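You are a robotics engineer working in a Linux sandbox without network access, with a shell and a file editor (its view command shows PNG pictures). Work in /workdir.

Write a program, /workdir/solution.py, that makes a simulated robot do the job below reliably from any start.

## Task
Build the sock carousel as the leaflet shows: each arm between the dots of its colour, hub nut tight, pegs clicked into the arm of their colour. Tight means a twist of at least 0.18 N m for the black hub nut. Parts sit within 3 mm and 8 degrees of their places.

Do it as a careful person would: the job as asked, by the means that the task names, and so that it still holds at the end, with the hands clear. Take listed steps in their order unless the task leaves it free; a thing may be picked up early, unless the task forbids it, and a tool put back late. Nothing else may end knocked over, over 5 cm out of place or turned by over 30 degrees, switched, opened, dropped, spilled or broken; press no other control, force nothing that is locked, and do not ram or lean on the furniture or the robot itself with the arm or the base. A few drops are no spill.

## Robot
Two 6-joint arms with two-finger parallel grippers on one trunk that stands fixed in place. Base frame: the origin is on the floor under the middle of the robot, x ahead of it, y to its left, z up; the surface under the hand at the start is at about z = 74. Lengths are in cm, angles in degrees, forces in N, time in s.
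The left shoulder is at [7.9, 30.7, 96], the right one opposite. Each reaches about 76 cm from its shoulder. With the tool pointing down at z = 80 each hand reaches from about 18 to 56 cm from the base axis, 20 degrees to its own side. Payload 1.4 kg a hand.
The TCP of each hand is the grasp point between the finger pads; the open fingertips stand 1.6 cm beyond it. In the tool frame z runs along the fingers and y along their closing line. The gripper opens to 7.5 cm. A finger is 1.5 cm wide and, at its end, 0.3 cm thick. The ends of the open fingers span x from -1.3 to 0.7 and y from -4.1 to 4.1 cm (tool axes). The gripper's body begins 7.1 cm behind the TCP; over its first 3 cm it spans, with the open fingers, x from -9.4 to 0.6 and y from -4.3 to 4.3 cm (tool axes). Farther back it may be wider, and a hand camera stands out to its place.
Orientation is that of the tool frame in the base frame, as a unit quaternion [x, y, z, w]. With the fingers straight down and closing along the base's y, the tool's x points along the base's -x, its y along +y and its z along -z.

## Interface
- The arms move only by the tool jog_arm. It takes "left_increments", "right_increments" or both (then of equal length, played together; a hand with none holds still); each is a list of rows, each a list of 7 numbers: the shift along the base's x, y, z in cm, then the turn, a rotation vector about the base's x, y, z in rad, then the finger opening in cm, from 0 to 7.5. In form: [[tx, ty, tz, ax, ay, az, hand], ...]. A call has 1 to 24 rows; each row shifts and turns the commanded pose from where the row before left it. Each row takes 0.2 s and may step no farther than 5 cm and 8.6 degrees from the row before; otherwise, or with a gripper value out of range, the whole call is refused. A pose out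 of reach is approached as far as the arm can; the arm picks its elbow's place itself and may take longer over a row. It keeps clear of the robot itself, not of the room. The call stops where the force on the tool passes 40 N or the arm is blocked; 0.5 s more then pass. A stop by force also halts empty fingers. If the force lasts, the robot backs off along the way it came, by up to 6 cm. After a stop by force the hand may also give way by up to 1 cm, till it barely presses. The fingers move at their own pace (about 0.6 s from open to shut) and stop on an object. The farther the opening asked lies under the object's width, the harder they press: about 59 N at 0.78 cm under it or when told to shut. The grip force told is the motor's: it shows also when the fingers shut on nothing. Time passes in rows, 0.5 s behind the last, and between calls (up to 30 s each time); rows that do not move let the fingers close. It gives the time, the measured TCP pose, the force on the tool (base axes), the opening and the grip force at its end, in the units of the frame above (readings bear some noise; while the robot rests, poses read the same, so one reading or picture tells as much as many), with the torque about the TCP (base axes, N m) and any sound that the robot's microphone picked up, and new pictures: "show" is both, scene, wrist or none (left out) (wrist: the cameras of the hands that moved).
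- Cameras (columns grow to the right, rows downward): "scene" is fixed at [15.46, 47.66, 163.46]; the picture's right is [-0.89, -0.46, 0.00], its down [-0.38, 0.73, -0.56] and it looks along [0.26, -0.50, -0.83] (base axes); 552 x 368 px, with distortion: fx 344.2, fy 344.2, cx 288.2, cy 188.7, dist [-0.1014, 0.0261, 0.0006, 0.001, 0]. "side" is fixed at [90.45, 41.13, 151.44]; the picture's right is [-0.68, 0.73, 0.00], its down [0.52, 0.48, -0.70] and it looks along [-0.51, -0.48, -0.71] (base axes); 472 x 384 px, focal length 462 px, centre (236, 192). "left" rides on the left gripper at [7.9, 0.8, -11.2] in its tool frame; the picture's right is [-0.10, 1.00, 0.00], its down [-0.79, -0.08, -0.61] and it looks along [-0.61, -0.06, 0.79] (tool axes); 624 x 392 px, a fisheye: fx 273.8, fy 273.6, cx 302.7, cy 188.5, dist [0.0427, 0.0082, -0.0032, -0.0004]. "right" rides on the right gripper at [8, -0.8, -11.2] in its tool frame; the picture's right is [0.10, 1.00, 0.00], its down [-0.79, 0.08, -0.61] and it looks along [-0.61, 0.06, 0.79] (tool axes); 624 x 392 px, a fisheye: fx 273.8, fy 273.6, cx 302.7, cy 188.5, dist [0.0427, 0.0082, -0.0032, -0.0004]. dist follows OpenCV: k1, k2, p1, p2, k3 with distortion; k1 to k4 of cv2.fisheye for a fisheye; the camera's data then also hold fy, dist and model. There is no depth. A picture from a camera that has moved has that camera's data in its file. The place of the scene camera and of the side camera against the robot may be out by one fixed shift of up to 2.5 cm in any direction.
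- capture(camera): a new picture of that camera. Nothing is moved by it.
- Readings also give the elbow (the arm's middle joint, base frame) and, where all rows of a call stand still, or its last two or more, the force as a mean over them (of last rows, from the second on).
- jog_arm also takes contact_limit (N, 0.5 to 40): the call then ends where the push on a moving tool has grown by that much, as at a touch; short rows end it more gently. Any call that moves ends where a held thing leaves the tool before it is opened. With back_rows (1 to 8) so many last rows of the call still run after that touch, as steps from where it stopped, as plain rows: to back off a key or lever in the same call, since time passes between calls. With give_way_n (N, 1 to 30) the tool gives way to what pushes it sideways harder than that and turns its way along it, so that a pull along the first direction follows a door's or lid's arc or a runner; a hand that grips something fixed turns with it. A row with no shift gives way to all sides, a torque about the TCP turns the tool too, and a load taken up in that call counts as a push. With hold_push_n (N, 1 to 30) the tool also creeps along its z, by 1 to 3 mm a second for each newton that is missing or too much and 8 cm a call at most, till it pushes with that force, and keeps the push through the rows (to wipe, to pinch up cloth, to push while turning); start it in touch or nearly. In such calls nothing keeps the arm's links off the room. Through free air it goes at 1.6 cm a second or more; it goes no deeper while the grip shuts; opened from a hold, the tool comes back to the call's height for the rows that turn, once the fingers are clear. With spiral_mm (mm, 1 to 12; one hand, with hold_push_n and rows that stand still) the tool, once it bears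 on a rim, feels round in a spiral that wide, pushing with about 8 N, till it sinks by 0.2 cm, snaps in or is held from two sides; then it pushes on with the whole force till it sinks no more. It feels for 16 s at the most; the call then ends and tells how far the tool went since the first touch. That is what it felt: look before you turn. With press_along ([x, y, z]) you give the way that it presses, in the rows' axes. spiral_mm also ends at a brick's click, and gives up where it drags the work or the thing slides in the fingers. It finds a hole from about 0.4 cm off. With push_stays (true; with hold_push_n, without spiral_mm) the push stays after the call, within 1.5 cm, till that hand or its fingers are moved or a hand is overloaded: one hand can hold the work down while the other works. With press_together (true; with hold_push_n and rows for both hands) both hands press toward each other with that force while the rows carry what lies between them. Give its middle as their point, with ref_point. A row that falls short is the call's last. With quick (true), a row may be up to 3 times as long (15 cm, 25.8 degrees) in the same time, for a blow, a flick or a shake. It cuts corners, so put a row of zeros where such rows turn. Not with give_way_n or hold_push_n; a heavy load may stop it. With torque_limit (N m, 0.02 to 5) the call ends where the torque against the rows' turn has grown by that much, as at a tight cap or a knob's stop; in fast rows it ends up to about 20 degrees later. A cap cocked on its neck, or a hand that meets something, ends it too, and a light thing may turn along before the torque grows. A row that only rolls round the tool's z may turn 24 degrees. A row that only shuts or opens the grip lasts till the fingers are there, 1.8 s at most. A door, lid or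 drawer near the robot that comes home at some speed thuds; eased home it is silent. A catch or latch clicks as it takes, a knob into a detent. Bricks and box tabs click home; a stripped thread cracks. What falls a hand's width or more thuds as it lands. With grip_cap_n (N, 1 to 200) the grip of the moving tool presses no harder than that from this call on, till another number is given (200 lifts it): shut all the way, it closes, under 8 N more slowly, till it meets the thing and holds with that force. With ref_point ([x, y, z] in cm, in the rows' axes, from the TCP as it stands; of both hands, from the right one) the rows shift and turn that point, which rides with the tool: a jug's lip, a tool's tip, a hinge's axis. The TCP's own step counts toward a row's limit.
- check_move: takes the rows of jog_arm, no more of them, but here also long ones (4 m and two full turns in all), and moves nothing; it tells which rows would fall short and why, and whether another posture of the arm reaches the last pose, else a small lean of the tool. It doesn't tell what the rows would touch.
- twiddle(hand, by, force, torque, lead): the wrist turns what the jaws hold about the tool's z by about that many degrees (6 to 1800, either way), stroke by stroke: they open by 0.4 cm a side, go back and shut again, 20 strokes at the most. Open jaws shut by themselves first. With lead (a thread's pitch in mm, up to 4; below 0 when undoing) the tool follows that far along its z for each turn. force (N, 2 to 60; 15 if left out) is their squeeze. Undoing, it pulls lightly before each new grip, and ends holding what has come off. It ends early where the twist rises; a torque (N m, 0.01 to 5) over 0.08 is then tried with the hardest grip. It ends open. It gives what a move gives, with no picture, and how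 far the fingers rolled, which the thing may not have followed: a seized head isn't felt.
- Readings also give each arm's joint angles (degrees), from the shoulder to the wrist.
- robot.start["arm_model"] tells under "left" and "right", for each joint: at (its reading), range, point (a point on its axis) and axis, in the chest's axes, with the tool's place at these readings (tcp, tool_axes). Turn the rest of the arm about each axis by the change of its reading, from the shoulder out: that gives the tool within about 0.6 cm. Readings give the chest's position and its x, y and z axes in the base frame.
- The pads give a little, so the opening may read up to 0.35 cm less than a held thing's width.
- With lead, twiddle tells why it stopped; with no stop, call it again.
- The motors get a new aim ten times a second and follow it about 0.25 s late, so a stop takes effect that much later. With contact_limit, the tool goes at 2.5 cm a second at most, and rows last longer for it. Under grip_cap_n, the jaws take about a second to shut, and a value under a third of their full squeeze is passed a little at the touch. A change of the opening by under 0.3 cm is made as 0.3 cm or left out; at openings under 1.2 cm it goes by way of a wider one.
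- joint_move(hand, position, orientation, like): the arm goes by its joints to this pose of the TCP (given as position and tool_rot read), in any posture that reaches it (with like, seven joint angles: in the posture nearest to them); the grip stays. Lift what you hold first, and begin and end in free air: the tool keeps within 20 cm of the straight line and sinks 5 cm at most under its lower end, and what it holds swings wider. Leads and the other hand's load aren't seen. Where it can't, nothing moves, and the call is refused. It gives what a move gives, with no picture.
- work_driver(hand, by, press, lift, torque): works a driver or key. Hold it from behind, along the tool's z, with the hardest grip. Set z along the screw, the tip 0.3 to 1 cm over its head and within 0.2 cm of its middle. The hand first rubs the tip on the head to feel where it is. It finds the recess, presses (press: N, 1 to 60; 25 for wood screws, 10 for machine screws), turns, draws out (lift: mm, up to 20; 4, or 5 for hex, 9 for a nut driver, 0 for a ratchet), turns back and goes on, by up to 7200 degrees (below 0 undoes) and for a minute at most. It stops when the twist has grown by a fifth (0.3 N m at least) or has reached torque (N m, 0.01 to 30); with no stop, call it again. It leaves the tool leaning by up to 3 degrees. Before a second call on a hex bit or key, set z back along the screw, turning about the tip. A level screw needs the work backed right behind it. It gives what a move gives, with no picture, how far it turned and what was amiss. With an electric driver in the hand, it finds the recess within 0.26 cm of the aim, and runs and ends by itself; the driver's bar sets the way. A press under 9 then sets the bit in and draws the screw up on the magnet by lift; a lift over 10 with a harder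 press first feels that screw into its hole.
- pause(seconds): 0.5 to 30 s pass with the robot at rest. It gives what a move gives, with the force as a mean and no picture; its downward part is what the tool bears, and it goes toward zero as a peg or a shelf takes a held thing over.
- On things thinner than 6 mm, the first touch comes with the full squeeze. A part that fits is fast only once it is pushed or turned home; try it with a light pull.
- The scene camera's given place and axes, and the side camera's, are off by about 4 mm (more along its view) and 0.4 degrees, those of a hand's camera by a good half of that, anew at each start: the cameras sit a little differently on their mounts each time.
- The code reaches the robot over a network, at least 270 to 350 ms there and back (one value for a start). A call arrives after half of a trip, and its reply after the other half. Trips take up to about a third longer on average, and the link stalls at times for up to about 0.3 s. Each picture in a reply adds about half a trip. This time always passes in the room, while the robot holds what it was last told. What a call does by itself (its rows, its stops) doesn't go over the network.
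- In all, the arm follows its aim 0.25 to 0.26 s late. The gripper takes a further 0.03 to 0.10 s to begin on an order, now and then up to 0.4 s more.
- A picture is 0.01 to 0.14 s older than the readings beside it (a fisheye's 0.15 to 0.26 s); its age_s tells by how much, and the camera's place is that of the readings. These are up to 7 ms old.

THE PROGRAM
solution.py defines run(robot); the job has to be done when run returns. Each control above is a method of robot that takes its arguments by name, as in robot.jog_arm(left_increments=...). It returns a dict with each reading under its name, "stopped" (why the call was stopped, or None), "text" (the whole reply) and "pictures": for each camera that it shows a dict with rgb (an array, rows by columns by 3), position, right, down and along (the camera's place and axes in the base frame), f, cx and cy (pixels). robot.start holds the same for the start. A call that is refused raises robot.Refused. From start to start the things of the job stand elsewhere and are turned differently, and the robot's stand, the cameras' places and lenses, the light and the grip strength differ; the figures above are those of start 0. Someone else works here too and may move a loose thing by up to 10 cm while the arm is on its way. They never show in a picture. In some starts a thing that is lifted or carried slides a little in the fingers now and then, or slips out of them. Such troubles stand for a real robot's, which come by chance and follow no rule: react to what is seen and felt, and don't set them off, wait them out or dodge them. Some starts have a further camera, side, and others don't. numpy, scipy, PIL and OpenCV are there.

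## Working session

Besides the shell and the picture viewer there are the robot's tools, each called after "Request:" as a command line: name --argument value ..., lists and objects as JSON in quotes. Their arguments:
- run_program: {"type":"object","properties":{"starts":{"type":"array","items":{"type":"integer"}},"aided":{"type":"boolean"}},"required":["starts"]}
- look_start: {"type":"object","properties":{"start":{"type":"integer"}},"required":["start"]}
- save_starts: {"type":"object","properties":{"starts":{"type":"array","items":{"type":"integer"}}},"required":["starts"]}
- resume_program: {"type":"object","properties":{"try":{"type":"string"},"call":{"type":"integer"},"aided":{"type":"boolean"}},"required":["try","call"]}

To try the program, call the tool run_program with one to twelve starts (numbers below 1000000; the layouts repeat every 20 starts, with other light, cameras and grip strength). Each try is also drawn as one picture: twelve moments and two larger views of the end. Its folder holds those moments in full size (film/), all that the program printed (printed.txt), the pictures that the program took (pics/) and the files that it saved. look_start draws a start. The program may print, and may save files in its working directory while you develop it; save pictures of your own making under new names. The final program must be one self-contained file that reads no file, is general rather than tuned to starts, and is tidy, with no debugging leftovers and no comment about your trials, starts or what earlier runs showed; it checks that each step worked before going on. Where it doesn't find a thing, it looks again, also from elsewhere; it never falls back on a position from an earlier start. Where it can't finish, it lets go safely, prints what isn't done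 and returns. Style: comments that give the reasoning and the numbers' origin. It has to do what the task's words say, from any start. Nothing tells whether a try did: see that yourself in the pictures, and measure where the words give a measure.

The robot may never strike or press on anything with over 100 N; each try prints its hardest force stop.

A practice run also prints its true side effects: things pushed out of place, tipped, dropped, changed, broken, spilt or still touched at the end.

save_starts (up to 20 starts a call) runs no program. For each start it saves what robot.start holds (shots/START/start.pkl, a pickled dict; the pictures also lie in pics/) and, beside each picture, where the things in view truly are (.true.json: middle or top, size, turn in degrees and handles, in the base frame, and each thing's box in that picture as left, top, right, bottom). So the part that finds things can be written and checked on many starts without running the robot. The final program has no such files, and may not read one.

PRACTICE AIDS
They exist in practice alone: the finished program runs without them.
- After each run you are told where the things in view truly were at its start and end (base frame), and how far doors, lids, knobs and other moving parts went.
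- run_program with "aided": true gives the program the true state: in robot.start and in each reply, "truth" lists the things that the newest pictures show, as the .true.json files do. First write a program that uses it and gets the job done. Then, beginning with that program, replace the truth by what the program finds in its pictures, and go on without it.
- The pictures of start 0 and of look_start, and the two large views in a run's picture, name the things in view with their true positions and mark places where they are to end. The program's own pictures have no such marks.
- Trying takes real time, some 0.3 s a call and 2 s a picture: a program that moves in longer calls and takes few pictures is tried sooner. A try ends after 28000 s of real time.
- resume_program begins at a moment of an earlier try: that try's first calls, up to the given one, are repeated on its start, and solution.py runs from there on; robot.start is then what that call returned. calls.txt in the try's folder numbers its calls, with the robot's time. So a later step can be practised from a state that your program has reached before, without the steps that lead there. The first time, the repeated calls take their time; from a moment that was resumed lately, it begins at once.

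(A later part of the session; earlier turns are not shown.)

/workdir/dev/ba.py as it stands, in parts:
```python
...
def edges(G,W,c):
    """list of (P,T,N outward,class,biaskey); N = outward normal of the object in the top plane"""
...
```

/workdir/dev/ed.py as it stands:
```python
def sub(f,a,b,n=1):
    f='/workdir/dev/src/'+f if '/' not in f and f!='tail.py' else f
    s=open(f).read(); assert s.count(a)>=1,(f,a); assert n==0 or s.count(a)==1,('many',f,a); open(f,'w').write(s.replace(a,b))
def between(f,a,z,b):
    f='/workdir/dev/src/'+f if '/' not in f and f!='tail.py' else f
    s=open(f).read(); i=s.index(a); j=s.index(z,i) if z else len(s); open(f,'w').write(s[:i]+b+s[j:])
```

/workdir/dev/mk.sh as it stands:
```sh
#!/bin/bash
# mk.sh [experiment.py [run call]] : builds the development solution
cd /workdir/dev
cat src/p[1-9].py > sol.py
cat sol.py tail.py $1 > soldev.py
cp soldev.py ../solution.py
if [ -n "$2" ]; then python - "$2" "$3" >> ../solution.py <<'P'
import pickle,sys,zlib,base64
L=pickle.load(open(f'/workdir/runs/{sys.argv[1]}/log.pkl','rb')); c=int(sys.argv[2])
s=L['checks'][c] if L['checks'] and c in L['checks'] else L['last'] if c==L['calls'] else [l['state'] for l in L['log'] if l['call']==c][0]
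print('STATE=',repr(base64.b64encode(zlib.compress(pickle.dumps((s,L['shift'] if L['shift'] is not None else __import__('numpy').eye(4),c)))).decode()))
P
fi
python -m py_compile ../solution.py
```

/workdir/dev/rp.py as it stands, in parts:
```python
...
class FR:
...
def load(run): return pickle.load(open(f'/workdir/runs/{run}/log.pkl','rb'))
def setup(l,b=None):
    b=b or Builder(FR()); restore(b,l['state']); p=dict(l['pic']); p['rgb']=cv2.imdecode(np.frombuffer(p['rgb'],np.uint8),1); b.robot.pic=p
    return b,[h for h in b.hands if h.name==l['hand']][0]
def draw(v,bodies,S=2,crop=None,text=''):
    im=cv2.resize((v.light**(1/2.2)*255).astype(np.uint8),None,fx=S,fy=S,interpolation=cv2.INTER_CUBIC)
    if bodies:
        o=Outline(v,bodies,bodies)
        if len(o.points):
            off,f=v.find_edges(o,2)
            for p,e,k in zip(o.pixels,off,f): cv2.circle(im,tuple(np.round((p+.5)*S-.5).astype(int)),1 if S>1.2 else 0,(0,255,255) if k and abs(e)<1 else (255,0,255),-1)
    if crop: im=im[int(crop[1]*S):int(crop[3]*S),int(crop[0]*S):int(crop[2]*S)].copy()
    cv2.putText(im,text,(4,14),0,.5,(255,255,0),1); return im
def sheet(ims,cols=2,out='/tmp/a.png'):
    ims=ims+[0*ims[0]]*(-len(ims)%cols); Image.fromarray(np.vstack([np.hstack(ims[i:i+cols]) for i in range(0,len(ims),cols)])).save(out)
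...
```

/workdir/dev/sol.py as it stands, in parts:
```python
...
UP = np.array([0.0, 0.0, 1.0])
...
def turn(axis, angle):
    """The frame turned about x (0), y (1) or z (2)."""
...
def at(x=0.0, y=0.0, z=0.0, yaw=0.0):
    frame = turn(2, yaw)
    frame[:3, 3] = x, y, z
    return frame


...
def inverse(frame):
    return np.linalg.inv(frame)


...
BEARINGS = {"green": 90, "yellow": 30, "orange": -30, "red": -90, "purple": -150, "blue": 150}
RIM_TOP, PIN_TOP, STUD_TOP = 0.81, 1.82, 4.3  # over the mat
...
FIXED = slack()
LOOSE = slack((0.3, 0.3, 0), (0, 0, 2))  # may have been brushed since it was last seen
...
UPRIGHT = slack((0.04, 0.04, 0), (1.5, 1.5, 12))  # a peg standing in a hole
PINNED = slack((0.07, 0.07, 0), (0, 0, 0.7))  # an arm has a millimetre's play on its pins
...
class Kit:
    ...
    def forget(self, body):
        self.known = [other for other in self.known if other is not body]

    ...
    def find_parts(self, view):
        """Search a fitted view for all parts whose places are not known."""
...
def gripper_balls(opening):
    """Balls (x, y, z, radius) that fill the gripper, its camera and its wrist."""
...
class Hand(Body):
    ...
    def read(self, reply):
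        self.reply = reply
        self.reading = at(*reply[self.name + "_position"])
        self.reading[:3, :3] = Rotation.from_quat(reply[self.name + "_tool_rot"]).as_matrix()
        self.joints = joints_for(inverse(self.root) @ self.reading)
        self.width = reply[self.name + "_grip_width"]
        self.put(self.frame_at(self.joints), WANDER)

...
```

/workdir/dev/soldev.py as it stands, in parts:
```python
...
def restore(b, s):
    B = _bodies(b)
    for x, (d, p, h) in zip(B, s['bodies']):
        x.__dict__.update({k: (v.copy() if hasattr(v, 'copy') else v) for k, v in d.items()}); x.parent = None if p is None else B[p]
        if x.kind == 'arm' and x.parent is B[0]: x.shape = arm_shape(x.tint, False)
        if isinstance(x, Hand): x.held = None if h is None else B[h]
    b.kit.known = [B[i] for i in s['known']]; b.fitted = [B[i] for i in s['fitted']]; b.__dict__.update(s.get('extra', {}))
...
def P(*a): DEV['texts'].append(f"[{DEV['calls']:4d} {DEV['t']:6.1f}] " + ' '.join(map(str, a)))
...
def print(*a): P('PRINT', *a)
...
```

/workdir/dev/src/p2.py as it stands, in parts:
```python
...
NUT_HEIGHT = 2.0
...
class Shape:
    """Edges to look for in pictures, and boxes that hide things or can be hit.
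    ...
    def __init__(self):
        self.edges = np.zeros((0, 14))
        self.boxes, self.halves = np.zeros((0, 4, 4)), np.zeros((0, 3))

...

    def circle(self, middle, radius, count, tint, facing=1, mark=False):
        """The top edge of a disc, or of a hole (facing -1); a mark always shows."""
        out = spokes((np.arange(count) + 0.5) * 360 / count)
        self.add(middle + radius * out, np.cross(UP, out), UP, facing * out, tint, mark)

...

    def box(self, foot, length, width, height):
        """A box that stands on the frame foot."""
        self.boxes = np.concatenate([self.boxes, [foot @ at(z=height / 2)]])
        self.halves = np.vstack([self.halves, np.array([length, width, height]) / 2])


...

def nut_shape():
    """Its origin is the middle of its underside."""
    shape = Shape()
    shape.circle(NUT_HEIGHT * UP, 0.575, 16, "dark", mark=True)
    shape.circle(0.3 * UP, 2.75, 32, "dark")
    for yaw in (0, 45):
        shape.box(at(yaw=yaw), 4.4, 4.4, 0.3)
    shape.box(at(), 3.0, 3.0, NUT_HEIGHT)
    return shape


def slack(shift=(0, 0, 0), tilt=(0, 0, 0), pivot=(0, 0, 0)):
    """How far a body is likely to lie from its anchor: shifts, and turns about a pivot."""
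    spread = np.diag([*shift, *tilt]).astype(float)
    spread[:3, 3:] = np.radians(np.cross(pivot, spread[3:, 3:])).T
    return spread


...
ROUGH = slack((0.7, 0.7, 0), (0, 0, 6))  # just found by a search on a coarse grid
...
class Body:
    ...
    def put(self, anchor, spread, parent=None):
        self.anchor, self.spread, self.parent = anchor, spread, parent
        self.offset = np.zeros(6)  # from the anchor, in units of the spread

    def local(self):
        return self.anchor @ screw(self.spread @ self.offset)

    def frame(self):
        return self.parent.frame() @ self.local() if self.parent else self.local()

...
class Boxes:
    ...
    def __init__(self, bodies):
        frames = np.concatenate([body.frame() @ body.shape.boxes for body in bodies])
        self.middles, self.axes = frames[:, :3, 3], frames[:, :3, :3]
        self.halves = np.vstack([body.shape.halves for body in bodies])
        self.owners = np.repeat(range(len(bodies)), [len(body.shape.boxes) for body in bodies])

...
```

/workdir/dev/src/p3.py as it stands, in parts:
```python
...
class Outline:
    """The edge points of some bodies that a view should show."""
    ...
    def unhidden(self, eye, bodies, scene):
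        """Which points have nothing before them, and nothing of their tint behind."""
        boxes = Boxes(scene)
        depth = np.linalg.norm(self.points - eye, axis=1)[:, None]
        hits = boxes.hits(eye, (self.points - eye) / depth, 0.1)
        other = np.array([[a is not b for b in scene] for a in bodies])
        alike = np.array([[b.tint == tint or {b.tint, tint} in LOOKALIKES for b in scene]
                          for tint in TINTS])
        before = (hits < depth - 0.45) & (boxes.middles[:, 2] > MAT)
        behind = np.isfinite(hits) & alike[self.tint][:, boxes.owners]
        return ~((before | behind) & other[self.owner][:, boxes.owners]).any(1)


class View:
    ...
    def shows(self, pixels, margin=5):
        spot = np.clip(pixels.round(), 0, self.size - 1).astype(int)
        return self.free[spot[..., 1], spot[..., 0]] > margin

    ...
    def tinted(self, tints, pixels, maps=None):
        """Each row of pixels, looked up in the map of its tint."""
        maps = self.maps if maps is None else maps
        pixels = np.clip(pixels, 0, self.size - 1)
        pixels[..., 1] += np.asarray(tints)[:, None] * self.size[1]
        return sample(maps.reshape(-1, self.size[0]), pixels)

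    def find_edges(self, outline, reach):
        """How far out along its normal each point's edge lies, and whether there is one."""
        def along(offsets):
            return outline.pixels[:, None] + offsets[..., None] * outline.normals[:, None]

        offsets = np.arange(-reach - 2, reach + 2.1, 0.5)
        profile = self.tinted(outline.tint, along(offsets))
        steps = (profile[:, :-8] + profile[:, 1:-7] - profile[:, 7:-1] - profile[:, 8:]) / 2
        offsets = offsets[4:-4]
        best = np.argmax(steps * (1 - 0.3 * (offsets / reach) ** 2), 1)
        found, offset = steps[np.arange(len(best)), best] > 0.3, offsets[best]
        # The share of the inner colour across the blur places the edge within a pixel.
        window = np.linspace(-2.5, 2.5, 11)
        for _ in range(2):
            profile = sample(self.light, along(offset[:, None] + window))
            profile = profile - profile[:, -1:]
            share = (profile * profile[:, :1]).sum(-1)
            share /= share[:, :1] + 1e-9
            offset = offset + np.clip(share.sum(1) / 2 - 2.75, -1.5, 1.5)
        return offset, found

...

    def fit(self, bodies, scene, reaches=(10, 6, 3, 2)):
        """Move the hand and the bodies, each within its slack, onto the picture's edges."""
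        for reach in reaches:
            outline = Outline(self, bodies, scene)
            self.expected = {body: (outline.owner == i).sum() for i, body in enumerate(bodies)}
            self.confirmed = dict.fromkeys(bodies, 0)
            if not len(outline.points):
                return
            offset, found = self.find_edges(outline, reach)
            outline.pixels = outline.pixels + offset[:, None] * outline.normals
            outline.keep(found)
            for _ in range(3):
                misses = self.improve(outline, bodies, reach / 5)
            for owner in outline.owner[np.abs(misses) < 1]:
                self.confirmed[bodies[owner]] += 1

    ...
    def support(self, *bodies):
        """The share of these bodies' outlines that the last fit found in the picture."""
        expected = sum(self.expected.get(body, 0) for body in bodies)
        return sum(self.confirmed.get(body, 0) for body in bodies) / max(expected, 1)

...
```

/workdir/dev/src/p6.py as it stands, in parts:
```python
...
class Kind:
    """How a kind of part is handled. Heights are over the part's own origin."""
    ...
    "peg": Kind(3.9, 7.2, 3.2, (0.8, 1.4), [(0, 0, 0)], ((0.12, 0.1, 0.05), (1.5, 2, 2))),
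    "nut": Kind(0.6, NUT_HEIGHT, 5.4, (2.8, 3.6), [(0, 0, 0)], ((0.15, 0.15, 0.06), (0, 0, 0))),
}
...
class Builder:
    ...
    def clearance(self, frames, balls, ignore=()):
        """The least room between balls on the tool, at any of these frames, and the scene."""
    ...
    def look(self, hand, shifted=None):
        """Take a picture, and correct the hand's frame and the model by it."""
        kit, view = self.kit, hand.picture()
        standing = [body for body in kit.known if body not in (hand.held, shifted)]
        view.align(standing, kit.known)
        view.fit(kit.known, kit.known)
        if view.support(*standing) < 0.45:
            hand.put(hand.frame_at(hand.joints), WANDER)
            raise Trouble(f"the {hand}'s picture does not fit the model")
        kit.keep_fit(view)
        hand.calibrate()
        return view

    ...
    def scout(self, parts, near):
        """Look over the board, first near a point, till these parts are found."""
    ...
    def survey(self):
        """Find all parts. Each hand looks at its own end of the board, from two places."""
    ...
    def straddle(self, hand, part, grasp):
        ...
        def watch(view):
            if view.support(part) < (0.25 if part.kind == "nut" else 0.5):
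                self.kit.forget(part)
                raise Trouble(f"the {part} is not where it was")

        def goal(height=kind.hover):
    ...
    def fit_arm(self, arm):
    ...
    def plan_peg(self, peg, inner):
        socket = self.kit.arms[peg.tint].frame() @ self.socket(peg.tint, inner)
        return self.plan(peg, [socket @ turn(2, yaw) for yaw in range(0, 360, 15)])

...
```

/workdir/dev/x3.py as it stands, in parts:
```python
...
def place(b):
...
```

View /tmp/a.png

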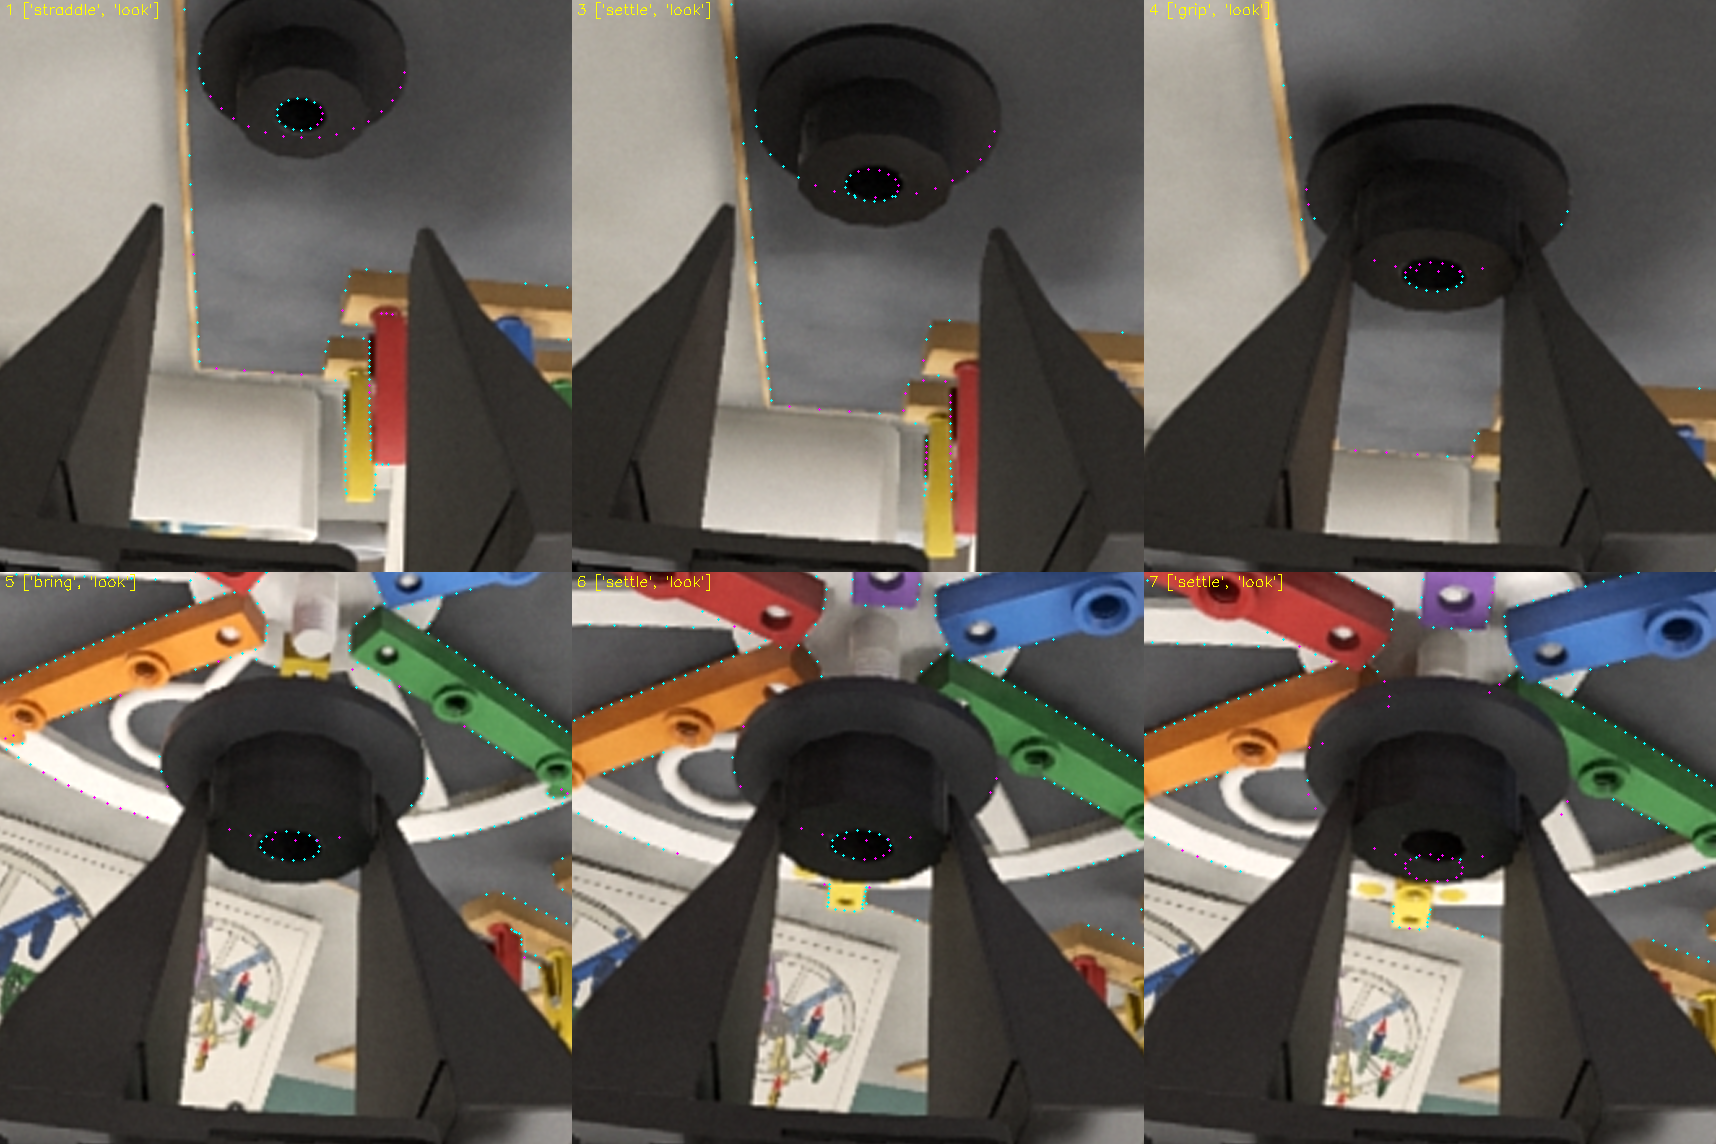

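```bash
cd /workdir/dev; python - <<'E'
from ed import *
between('p2.py','def nut_shape','def slack','''def nut_shape():
    """A knob on a flange. Its origin is the middle of its underside."""
    shape = Shape()
    shape.circle(NUT_HEIGHT * UP, 0.575, 12, "dark", mark=True)
    shape.circle(NUT_HEIGHT * UP, 1.67, 32, "dark")
    shape.circle(0.3 * UP, 2.75, 40, "dark")
    shape.circle(0 * UP, 2.75, 40, "dark", face=-UP)
    for yaw in (0, 45):
        shape.box(at(yaw=yaw), 4.4, 4.4, 0.3)
        shape.box(at(yaw=yaw), 2.9, 2.9, NUT_HEIGHT, screen=True)
    return shape


''')
sub('p2.py','''    def circle(self, middle, radius, count, tint, facing=1, mark=False):
        """The top edge of a disc, or of a hole (facing -1); a mark always shows."""''','''    def circle(self, middle, radius, count, tint, face=UP, facing=1, mark=False):
        """The edge of a level disc, or of a hole (facing -1); a mark always shows."""''')
sub('p2.py','np.cross(UP, out), UP, facing','np.cross(UP, out), face, facing')
sub('p2.py','''    def box(self, foot, length, width, height):
        """A box that stands on the frame foot."""
''','''    def box(self, foot, length, width, height, screen=False):
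        """A box that stands on the frame foot. A screen hides its own shape's edges too."""
        self.screens.append(screen)
''')
sub('p2.py','self.boxes, self.halves = np.zeros((0, 4, 4)), np.zeros((0, 3))','self.boxes, self.halves, self.screens = np.zeros((0, 4, 4)), np.zeros((0, 3)), []')
sub('p2.py','''        self.owners = np''','''        self.screens = np.concatenate([body.shape.screens for body in bodies])
        self.owners = np''')
sub('p3.py','''        return ~((before | behind) & other[self.owner][:, boxes.owners]).any(1)
''','''        foreign = other[self.owner][:, boxes.owners]
        return ~((before | behind) & foreign | (hits < depth - 1.5) & boxes.screens).any(1)
''')
between('p3.py','    def find_edges','        # The share of the inner','''    def find_edges(self, outline, reaches):
        """How far out along its normal each point's edge lies, and whether there is one."""
        def along(offsets):
            return outline.pixels[:, None] + offsets[..., None] * outline.normals[:, None]

        offsets = np.arange(-reaches.max() - 2, reaches.max() + 2.1, 0.5)
        profile = self.tinted(outline.tint, along(offsets))
        steps = (profile[:, :-8] + profile[:, 1:-7] - profile[:, 7:-1] - profile[:, 8:]) / 2
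        offsets = offsets[4:-4]
        far = np.abs(offsets) / reaches[:, None]
        steps = np.where(far <= 1, np.minimum(steps, 0.6) + 0.2 * steps, 0)
        best = np.argmax(steps * (1 - 0.3 * far ** 2), 1)
        found, offset = steps[np.arange(len(best)), best] > 0.33, offsets[best]
''')
sub('p3.py','''    def fit(self, bodies, scene, reaches=(10, 6, 3, 2)):
        """Move the hand and the bodies, each within its slack, onto the picture's edges."""
''','''    def fit(self, bodies, scene, reaches=(10, 6, 3, 2), steady=None):
        """Move the hand and the bodies, each within its slack, onto the picture's edges.
        These are sought within each of the reaches in turn; those of steady just nearby."""
''')
sub('p3.py','''            offset, found = self.find_edges(outline, reach)
''','''            limits = np.array([min(reach, 3) if body is steady else reach for body in bodies])
            offset, found = self.find_edges(outline, limits[outline.owner])
''')
sub('p6.py','''        view.fit(kit.known, kit.known)
        if view.support(*standing)''','''        view.fit(kit.known, kit.known, steady=hand.held)
        if view.support(*standing)''')
sub('/workdir/dev/rp.py','v.find_edges(o,2)','v.find_edges(o,np.full(len(o.points),2))')
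E
./mk.sh; cat > z.py <<'E'
from rp import *
ims=[]
for l in load('018_start5')['log']:
    b,h=setup(l); a=b.kit.nut
    if not h.held: a.put(a.frame(),ROUGH)
    else: a.put(a.local(),slack((.3,.3,.1)),h); a.offset[:]=0
    v=b.look(h,a)
    o=Outline(v,[a],b.kit.known); off,f=v.find_edges(o,np.full(len(o.points),3)); r=np.hypot(*o.local[:,:2].T).round(2)+10*o.local[:,2]
    print(l['n'],v.confirmed[a],v.expected[a],a.local()[:3,3],[(float(k),int((r==k).sum()),int(((r==k)&f).sum()),round(float(off[(r==k)&f].mean()),2)) for k in np.unique(r)])
    if l['n']!=2: ims.append(draw(v,b.kit.known,2.2,(190,50,410,250),str(l['n'])))
sheet(ims,3)
E
python z.py 2>/dev/null
```

```text
1 8 55 [ 42.34 -30.83  74.88] [(2.75, 18, 11, 0.04), (5.75, 8, 4, -2.64), (20.57, 12, 4, -0.04), (21.67, 18, 9, -0.28)]
2 44 56 [ 42.28 -30.15  74.88] [(2.75, 17, 16, 0.43), (5.75, 9, 7, 1.36), (20.57, 12, 12, 0.88), (21.67, 18, 18, 0.08)]
3 44 55 [ 42.25 -30.18  74.88] [(2.75, 17, 17, 0.23), (5.75, 10, 10, 1.28), (20.57, 12, 12, 0.98), (21.67, 17, 17, 0.01)]
4 35 43 [ 42.24 -30.35  74.88] [(2.75, 17, 17, -0.02), (5.75, 7, 7, 1.58), (20.57, 12, 12, 0.93), (21.67, 8, 8, 0.03)]
5 38 45 [0.77 0.01 2.37] [(2.75, 17, 17, 0.25), (5.75, 7, 7, 0.85), (20.57, 12, 12, 0.69), (21.67, 9, 9, -0.19)]
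6 34 45 [ 0.79 -0.02  2.21] [(2.75, 17, 16, -0.01), (5.75, 7, 6, 1.06), (20.57, 12, 12, 0.76), (21.67, 9, 9, -0.2)]
7 32 45 [ 1.02 -0.06  2.23] [(2.75, 17, 12, -0.1), (5.75, 8, 6, 0.38), (20.57, 12, 12, 0.65), (21.67, 8, 8, -0.48)]
```

View /tmp/a.png

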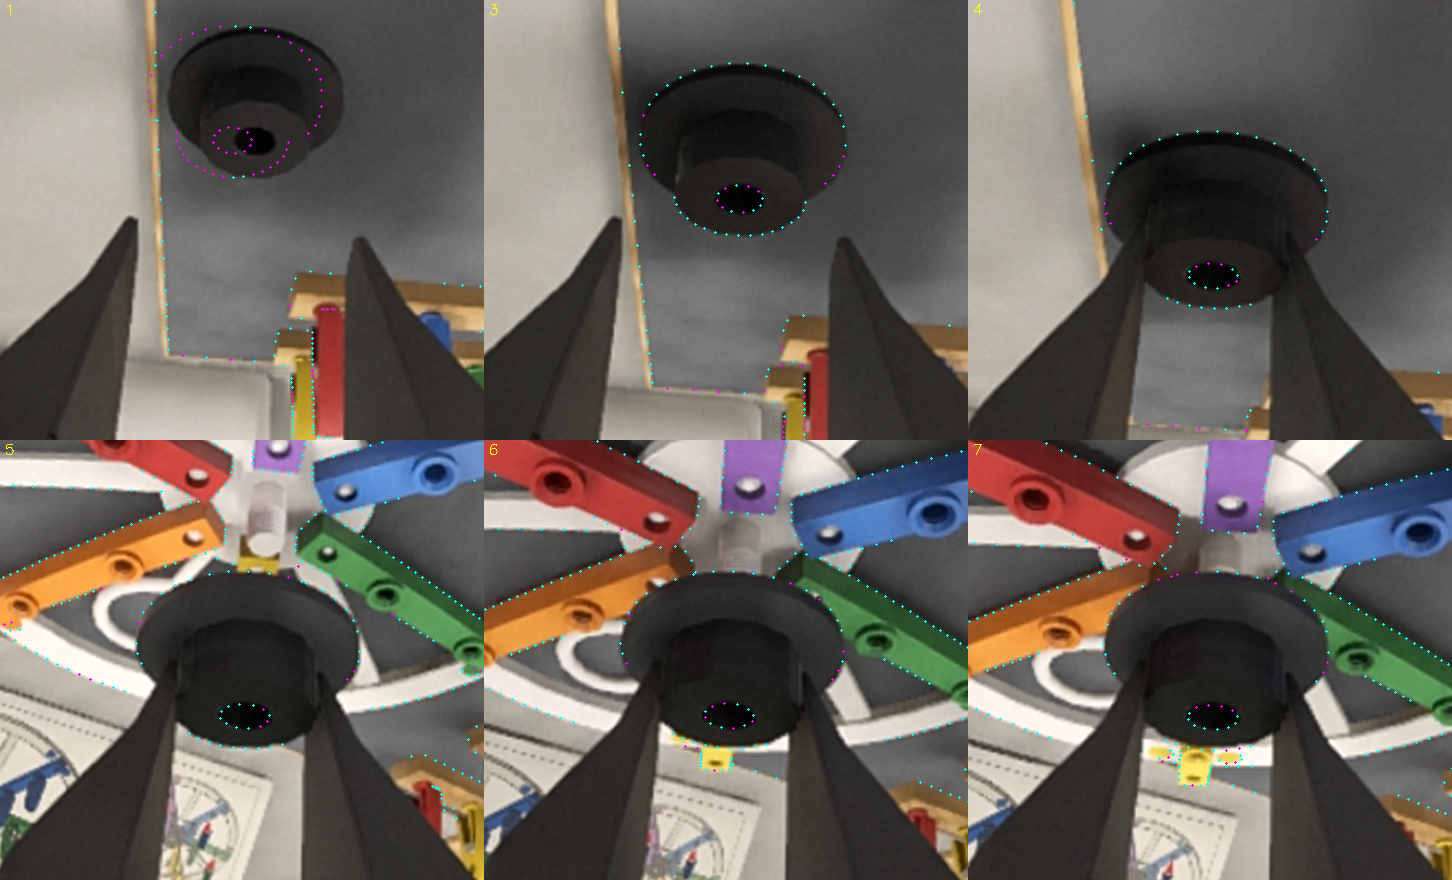

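```bash
cd /workdir/dev; cat > z.py <<'E'
from rp import *
def shp(r,t,k,H):
    shape = Shape()
    shape.circle(H * UP, 0.61, 12, "dark", mark=True)
    shape.circle(H * UP, k, 32, "dark")
    shape.circle(t * UP, r, 40, "dark")
    shape.circle(0 * UP, r, 40, "dark", face=-UP)
    for yaw in (0, 45):
        shape.box(at(yaw=yaw), 4.4, 4.4, 0.3)
        shape.box(at(yaw=yaw), 2.9, 2.9, NUT_HEIGHT, screen=True)
    return shape
V=[]
for l in load('018_start5')['log'][1:4]:
    b,h=setup(l); a=b.kit.nut; a.put(a.frame(),ROUGH); v=b.look(h,a); h.put(h.frame(),FIXED); V.append((b,v,a))
out=[]
for p in itertools.product((2.75,2.8,2.85),(.3,.4),(1.66,1.7),(1.9,2.0,2.1)):
    e=[]
    for b,v,a in V:
        a.shape=shp(*p); a.put(a.frame(),LOOSE); v.fit([a],b.kit.known,(4,3,2))
        o=Outline(v,[a],b.kit.known); off,f=v.find_edges(o,np.full(len(o.points),3)); e+=list(np.minimum(abs(off[f]),1.5))
    out.append((round(np.mean(e),3),p))
print(sorted(out)[:6])
E
python z.py 2>/dev/null
```

```text
[(np.float64(0.326), (2.8, 0.4, 1.66, 2.0)), (np.float64(0.353), (2.8, 0.3, 1.66, 2.0)), (np.float64(0.373), (2.85, 0.3, 1.7, 1.9)), (np.float64(0.399), (2.75, 0.4, 1.66, 2.0)), (np.float64(0.406), (2.75, 0.4, 1.7, 2.0)), (np.float64(0.414), (2.8, 0.4, 1.7, 2.0))]
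```

```bash
cd /workdir/dev; python - <<'E'
from ed import *
sub('p2.py','0.575, 12','0.61, 12'); sub('p2.py','1.67, 32','1.66, 32'); sub('p2.py','0.3 * UP, 2.75','0.4 * UP, 2.8'); sub('p2.py','0 * UP, 2.75','0 * UP, 2.8'); sub('p2.py','4.4, 4.4, 0.3','4.4, 4.4, 0.4')
sub('p6.py','Kind(0.6, NUT','Kind(0.65, NUT')
sub('p6.py','(0.25 if part.kind == "nut" else 0.5)','0.45',0)
E
./mk.sh x3.py 016_start5 157
```

```text
(no output)
```

Request:
resume_program --try "016_start5" --call 157

```text
start 5: the program ran to its end; ended at 317 s after 3 calls; force stops 0; side effects: none; picture: runs/019_start5/film.png
truly, at the start (base frame, cm): red carousel arm middle [37.5, -21.0, 75.6], turned -90.0 degrees; orange carousel arm middle [37.5, 29.0, 75.6], turned -90.0 degrees; yellow carousel arm middle [42.5, -21.0, 75.6], turned -90.0 degrees; green carousel arm middle [47.5, 29.0, 75.6], turned -90.0 degrees; blue carousel arm middle [47.5, -21.0, 75.6], turned -90.0 degrees; purple carousel arm middle [42.5, 29.0, 75.6], turned -90.0 degrees; red swivel peg middle [60.0, 24.5, 78.7], turned 0.0 degrees; red swivel peg middle [54.0, -26.9, 78.7], turned 0.0 degrees; orange swivel peg middle [54.0, 29.7, 78.7], turned 0.0 degrees; orange swivel peg middle [54.0, -16.5, 78.7], turned 0.0 degrees; yellow swivel peg middle [60.0, -26.9, 78.7], turned 0.0 degrees; yellow swivel peg middle [60.0, 29.7, 78.7], turned 0.0 degrees; green swivel peg middle [60.0, -16.5, 78.7], turned 0.0 degrees; green swivel peg middle [54.0, 34.9, 78.7], turned 0.0 degrees; blue swivel peg middle [54.0, -21.7, 78.7], turned 0.0 degrees; blue swivel peg middle [54.0, 24.5, 78.7], turned 0.0 degrees
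truly, at the end (base frame, cm): red carousel arm middle [49.1, -3.9, 76.4], turned -90.0 degrees; orange carousel arm middle [55.9, 0.0, 76.4], turned -30.0 degrees; yellow carousel arm middle [55.9, 8.0, 76.4], turned -150.0 degrees; green carousel arm middle [49.0, 11.9, 76.4], turned -90.0 degrees; blue carousel arm middle [42.1, 7.9, 76.4], turned -30.0 degrees; purple carousel arm middle [42.1, 0.1, 76.4], turned 30.0 degrees; red swivel peg middle [60.0, 24.5, 78.7], turned 0.0 degrees; red swivel peg middle [54.0, -26.9, 78.7], turned 0.0 degrees; orange swivel peg middle [54.0, 29.7, 78.7], turned 0.0 degrees; orange swivel peg middle [54.0, -16.5, 78.7], turned 0.0 degrees; yellow swivel peg middle [60.0, -26.9, 78.7], turned 0.0 degrees; yellow swivel peg middle [60.0, 29.7, 78.7], turned 0.0 degrees; green swivel peg middle [60.0, -16.5, 78.7], turned 0.0 degrees; green swivel peg middle [54.0, 34.9, 78.7], turned 0.0 degrees; blue swivel peg middle [54.0, -21.7, 78.7], turned 0.0 degrees; blue swivel peg middle [54.0, 24.5, 78.7], turned 0.0 degrees
```

```bash
cd /workdir/dev; grep -v "route\|TEXT.*mean\|stroke \[" ../runs/019_start5/log.txt | sed 's/corr \[[^]]*\]//' | cut -c1-200
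```

```text
[ 157    0.0] ==== STEP nut
[ 157    0.0]   pick right nut lean 25 [ -3.29  22.92 130.12  -0.87   1.77   3.15]
[ 160  316.1]   look1 r sup 0.78  wheel [48.83  5.23] -0.1 48/56 nut 12/56 off [0. 0. 0. 0. 0. 0.] 
[ 160  316.1] PRINT Traceback (most recent call last):
  File "solution.py", line 1438, in run
    EXPERIMENT(b)
    ~~~~~~~~~~^^^
  File "solution.py", line 1490, in EXPERIMENT
    place(b)
    ~~~~~^^^
  File "solution.py", line 1480, in place
    b.pick(hand, nut, grasp)
    ~~~~~~^^^^^^^^^^^^^^^^^^
  File "solution.py", line 1393, in w
    r = f(s, *a, **k)
  File "solution.py", line 1171, in pick
    self.straddle(hand, part, grasp)
    ~~~~~~~~~~~~~^^^^^^^^^^^^^^^^^^^
  File "solution.py", line 1189, in straddle
    watch(self.look(hand))
    ~~~~~^^^^^^^^^^^^^^^^^
  File "solution.py", line 1182, in watch
    raise Trouble(f"the {part} is not where it was")
<run_path>.Trouble: the nut is not where it was

[ 160  316.1] cpu 0.705273211 pics 1
```

```bash
cd /workdir/dev; python - <<'E'
from ed import *
between('p6.py','    def attempt(self','def run(robot)','''    def next_peg(self, inner):
        """The peg to fit next. The hardest goes first, while its neighbours leave room."""
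        def cost(peg, inner):
            plan = self.plan_peg(peg, inner) if peg in self.kit.known else None
            return plan[0] if plan else 1000

        choices = []
        for colour in BEARINGS:
            pegs = [peg for peg in self.kit.pegs if peg.tint == colour and peg not in self.fitted]
            if inner and len(pegs) == 2:
                # Its twin has to reach the outer socket later.
                pairs = [(cost(a, True), cost(b, False), a) for a, b in (pegs, pegs[::-1])]
                choices.append(min(pairs, key=lambda pair: pair[0] + pair[1])[::2])
            elif pegs and not inner:
                choices.append((cost(pegs[0], False), pegs[0]))
        return max(choices, key=lambda choice: choice[0] % 1000)[1]

    def attempt(self, part, step):
        for _ in range(4):
            try:
                self.scout([part], part.frame()[:3, 3])
                return step()
            except Trouble as trouble:
                print(trouble)
                if part in self.kit.known:
                    raise

    def build(self):
        kit = self.kit
        self.survey()
        for colour in ("green", "purple", "orange", "blue", "yellow", "red"):
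            arm = kit.arms[colour]
            self.attempt(arm, lambda: self.fit_arm(arm))


''')
E
./mk.sh; cat > simplan.py <<'E'
from rp import *
import time,random
runs=sys.argv[1].split(',')
for run in runs:
  for rep in range(int(sys.argv[2])):
    L=load('015_start'+run); b=Builder(FR()); restore(b,L['last']); k=b.kit
    for h in b.hands: h.held=None
    if rep:
        for half in (k.pegs[:6],k.pegs[6:]):
            s=[(p.anchor,p.parent) for p in half]; random.shuffle(s)
            for p,(a,r) in zip(half,s): p.put(a,UPRIGHT,r)
    for c,a in k.arms.items(): a.put(turn(2,BEARINGS[c])@at(7.9,0,RIM_TOP),PINNED,k.wheel)
    k.nut.put(at(z=2.01),FIXED,k.wheel); out=[]; t=time.time()
    for inner in 6*[True]+6*[False]:
        p=b.next_peg(inner); pl=b.plan_peg(p,inner)
        if not pl: out.append(f'{p.tint[:2]}:NONE'); b.fitted.append(p); k.forget(p); continue
        c,h,g,goal=pl; lean=-math.degrees(math.asin(g[2,0]))
        room=min(b.clearance([at(z=z)@f@g for z in (0,.8,3)],gripper_balls(3.2),[p]) for f in (p.frame(),goal))
        out.append(f'{p.tint[:2]}{h.name[0].upper()}{lean:.0f}/{c:.0f}/{room:.1f}')
        p.put(inverse(k.arms[p.tint].frame())@goal,UPRIGHT,k.arms[p.tint]); b.fitted.append(p)
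    print(run,k.wheel.frame()[:2,3].round(),' '.join(out),'%.0fs'%(time.time()-t))
E
(python simplan.py 0,2,3,4 2 > /tmp/o1 &  python simplan.py 5,7,8,19 2 >/tmp/o2; wait); cat /tmp/o1 /tmp/o2
```

```text
0 [ 45. -11.] orL40/45/1.8 reL35/38/1.8 yeL30/27/1.7 puR15/11/1.6 grR15/10/1.6 blR5/0/1.8 puL25/21/1.5 yeR20/20/3.0 orR15/10/1.5 grL10/8/1.0 blL10/5/1.9 reR5/0/1.2 3s
0 [ 45. -11.] orL40/45/2.0 reL35/38/2.3 yeL30/27/1.9 grR15/14/1.6 puR15/10/1.6 blR5/0/1.8 puL25/21/1.5 yeR20/20/3.0 blL15/10/2.3 orR15/10/1.5 grL10/9/1.0 reR5/0/1.2 2s
2 [49. -2.] orL35/36/2.0 yeR30/26/1.1 reL30/26/1.9 grR25/22/1.9 puL25/20/1.9 blL15/10/1.4 yeL30/32/0.8 orR30/26/0.8 puR25/20/2.9 grL10/7/1.0 blR10/7/1.4 reR10/6/1.0 2s
2 [49. -2.] orL35/36/2.0 yeR30/26/1.1 reL30/26/1.9 grR25/21/1.9 blL25/21/2.0 puR10/9/1.3 yeL30/32/0.8 orR30/26/0.8 reR25/20/1.3 puL15/11/1.5 grL15/10/1.1 blR10/7/1.4 2s
3 [41. -5.] orL25/20/1.9 reL20/19/1.9 yeR5/2/1.0 puR5/0/1.0 blR5/0/1.8 grR5/0/1.0 yeL20/16/1.1 puL10/6/1.3 grL5/1/1.2 orR5/1/1.6 reR5/1/1.2 blL5/0/1.4 3s
3 [41. -5.] orL25/20/1.9 reL20/19/1.8 yeR5/2/1.0 puR5/0/1.6 blR5/0/1.0 grR5/0/1.8 yeL20/16/1.1 puL10/6/1.3 grL5/1/1.2 orR5/1/1.6 reR5/1/1.0 blL5/0/1.4 3s
4 [41. -6.] orL25/20/1.8 reL20/17/1.9 yeR10/5/1.8 grR5/3/1.0 puR5/2/1.0 blL5/0/0.9 yeL20/15/1.2 puL10/5/1.4 orR10/5/1.4 grL5/1/1.2 reR5/0/1.2 blR5/0/1.3 3s
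4 [41. -6.] orL25/20/1.9 reL20/17/1.8 yeR10/5/1.8 puR5/3/1.0 grR5/1/1.8 blL5/0/0.9 yeL20/15/1.2 puL10/5/1.4 orR10/5/1.4 blR5/2/1.0 grL5/1/1.2 reR5/0/1.2 3s
5 [49.  4.] yeR35/38/2.0 grR30/29/1.9 orL30/25/1.1 puL25/22/1.9 reL25/22/1.9 blL15/10/1.6 orR35/35/0.7 yeL30/26/0.8 puR25/21/2.7 blR20/15/1.5 grL15/10/1.4 reR10/9/1.0 2s
5 [49.  4.] yeR35/38/2.0 grR30/29/2.1 orL30/25/1.1 reL25/21/1.9 blR25/21/1.9 puL15/10/1.6 orR35/35/0.7 yeL30/26/0.8 puR25/24/2.7 grL25/22/1.5 reR25/20/1.4 blL15/10/2.5 2s
7 [ 45. -16.] reL40/55/2.1 yeL35/38/1.7 puR20/16/1.6 grR20/15/1.7 blR10/5/1.8 orR5/3/1.5 orR45/64/0.7 puL30/29/1.6 yeR25/20/2.0 grL20/15/1.5 blL15/11/1.7 reR10/6/1.3 2s
7 [ 45. -16.] orL45/57/2.0 reL40/55/2.0 yeL35/38/2.3 grR25/20/1.8 blR20/15/1.8 puR10/6/1.2 puL30/29/1.6 yeR20/17/2.3 grL20/15/1.5 blL15/15/1.7 orR15/10/1.5 reR5/2/1.2 2s
8 [50.  2.] yeR35/44/2.0 grR35/35/2.0 puR30/26/3.0 orL30/25/1.1 reL25/20/1.9 blL10/5/1.3 orR35/39/0.7 yeL30/25/0.8 puL20/18/1.6 blR20/15/1.5 reR15/11/1.1 grL10/5/1.3 2s
8 [50.  2.] yeR35/44/2.0 grR35/35/2.0 puR30/26/1.9 orL30/25/1.1 blR25/25/1.3 reL25/20/1.9 orR35/39/0.7 yeL30/25/0.8 puL20/18/1.6 reR15/12/1.1 grL10/5/1.3 blL10/5/2.3 2s
19 [49. -9.] orL45/56/1.9 reL40/49/2.0 yeL35/40/1.7 puR25/21/1.8 grR25/20/1.8 blR10/7/1.8 yeR30/26/2.4 puL30/26/1.6 orR20/20/1.3 grL20/15/1.3 blL20/15/2.5 reR15/10/1.4 2s
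19 [49. -9.] orL45/56/2.0 reL40/49/2.4 yeL35/40/2.0 blR25/20/1.9 grR15/10/1.6 puR10/7/1.4 blL30/27/1.9 yeR30/26/1.9 puL30/26/1.6 reR25/20/1.5 orR20/20/1.3 grL20/15/1.3 2s
```

```bash
cd /workdir/dev; python - <<'E'
from ed import *
sub('p6.py','''                self.kit.forget(part)
                raise''','''                self.kit.forget(part)
                self.kit.find_parts(view)
                raise''')
s=open('x3.py').read().replace('    place(b)\n','    try: place(b)\n    except Trouble as t: P(t, b.kit.nut in b.kit.known); place(b)\n'); open('x3.py','w').write(s)
E
./mk.sh x3.py 016_start5 157
```

```text
(no output)
```

Request:
resume_program --try "016_start5" --call 157

```text
start 5: the program ran to its end; ended at 462 s after 81 calls; force stops 0; side effects: none; picture: runs/020_start5/film.png
truly, at the start (base frame, cm): red carousel arm middle [37.5, -21.0, 75.6], turned -90.0 degrees; orange carousel arm middle [37.5, 29.0, 75.6], turned -90.0 degrees; yellow carousel arm middle [42.5, -21.0, 75.6], turned -90.0 degrees; green carousel arm middle [47.5, 29.0, 75.6], turned -90.0 degrees; blue carousel arm middle [47.5, -21.0, 75.6], turned -90.0 degrees; purple carousel arm middle [42.5, 29.0, 75.6], turned -90.0 degrees; red swivel peg middle [60.0, 24.5, 78.7], turned 0.0 degrees; red swivel peg middle [54.0, -26.9, 78.7], turned 0.0 degrees; orange swivel peg middle [54.0, 29.7, 78.7], turned 0.0 degrees; orange swivel peg middle [54.0, -16.5, 78.7], turned 0.0 degrees; yellow swivel peg middle [60.0, -26.9, 78.7], turned 0.0 degrees; yellow swivel peg middle [60.0, 29.7, 78.7], turned 0.0 degrees; green swivel peg middle [60.0, -16.5, 78.7], turned 0.0 degrees; green swivel peg middle [54.0, 34.9, 78.7], turned 0.0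 degrees; blue swivel peg middle [54.0, -21.7, 78.7], turned 0.0 degrees; blue swivel peg middle [54.0, 24.5, 78.7], turned 0.0 degrees
truly, at the end (base frame, cm): red carousel arm middle [49.1, -4.2, 76.4], turned -91.0 degrees; orange carousel arm middle [56.0, -0.3, 76.4], turned -30.0 degrees; yellow carousel arm middle [56.1, 7.6, 76.4], turned -150.0 degrees; green carousel arm middle [49.2, 11.6, 76.4], turned -90.0 degrees; blue carousel arm middle [42.4, 7.6, 76.4], turned -31.0 degrees; purple carousel arm middle [42.3, -0.2, 76.4], turned 30.0 degrees; red swivel peg middle [60.0, 24.5, 78.7], turned 0.0 degrees; red swivel peg middle [54.0, -26.9, 78.7], turned 0.0 degrees; orange swivel peg middle [54.0, 29.7, 78.7], turned 0.0 degrees; orange swivel peg middle [54.0, -16.5, 78.7], turned 0.0 degrees; yellow swivel peg middle [60.0, -26.9, 78.7], turned 0.0 degrees; yellow swivel peg middle [60.0, 29.7, 78.7], turned 0.0 degrees; green swivel peg middle [60.0, -16.5, 78.7], turned 0.0 degrees; green swivel peg middle [54.0, 34.9, 78.7], turned 0.0 degrees; blue swivel peg middle [54.0, -21.7, 78.7], turned 0.0 degrees; blue swivel peg middle [54.0, 24.5, 78.7], turned 0.0 degrees
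```

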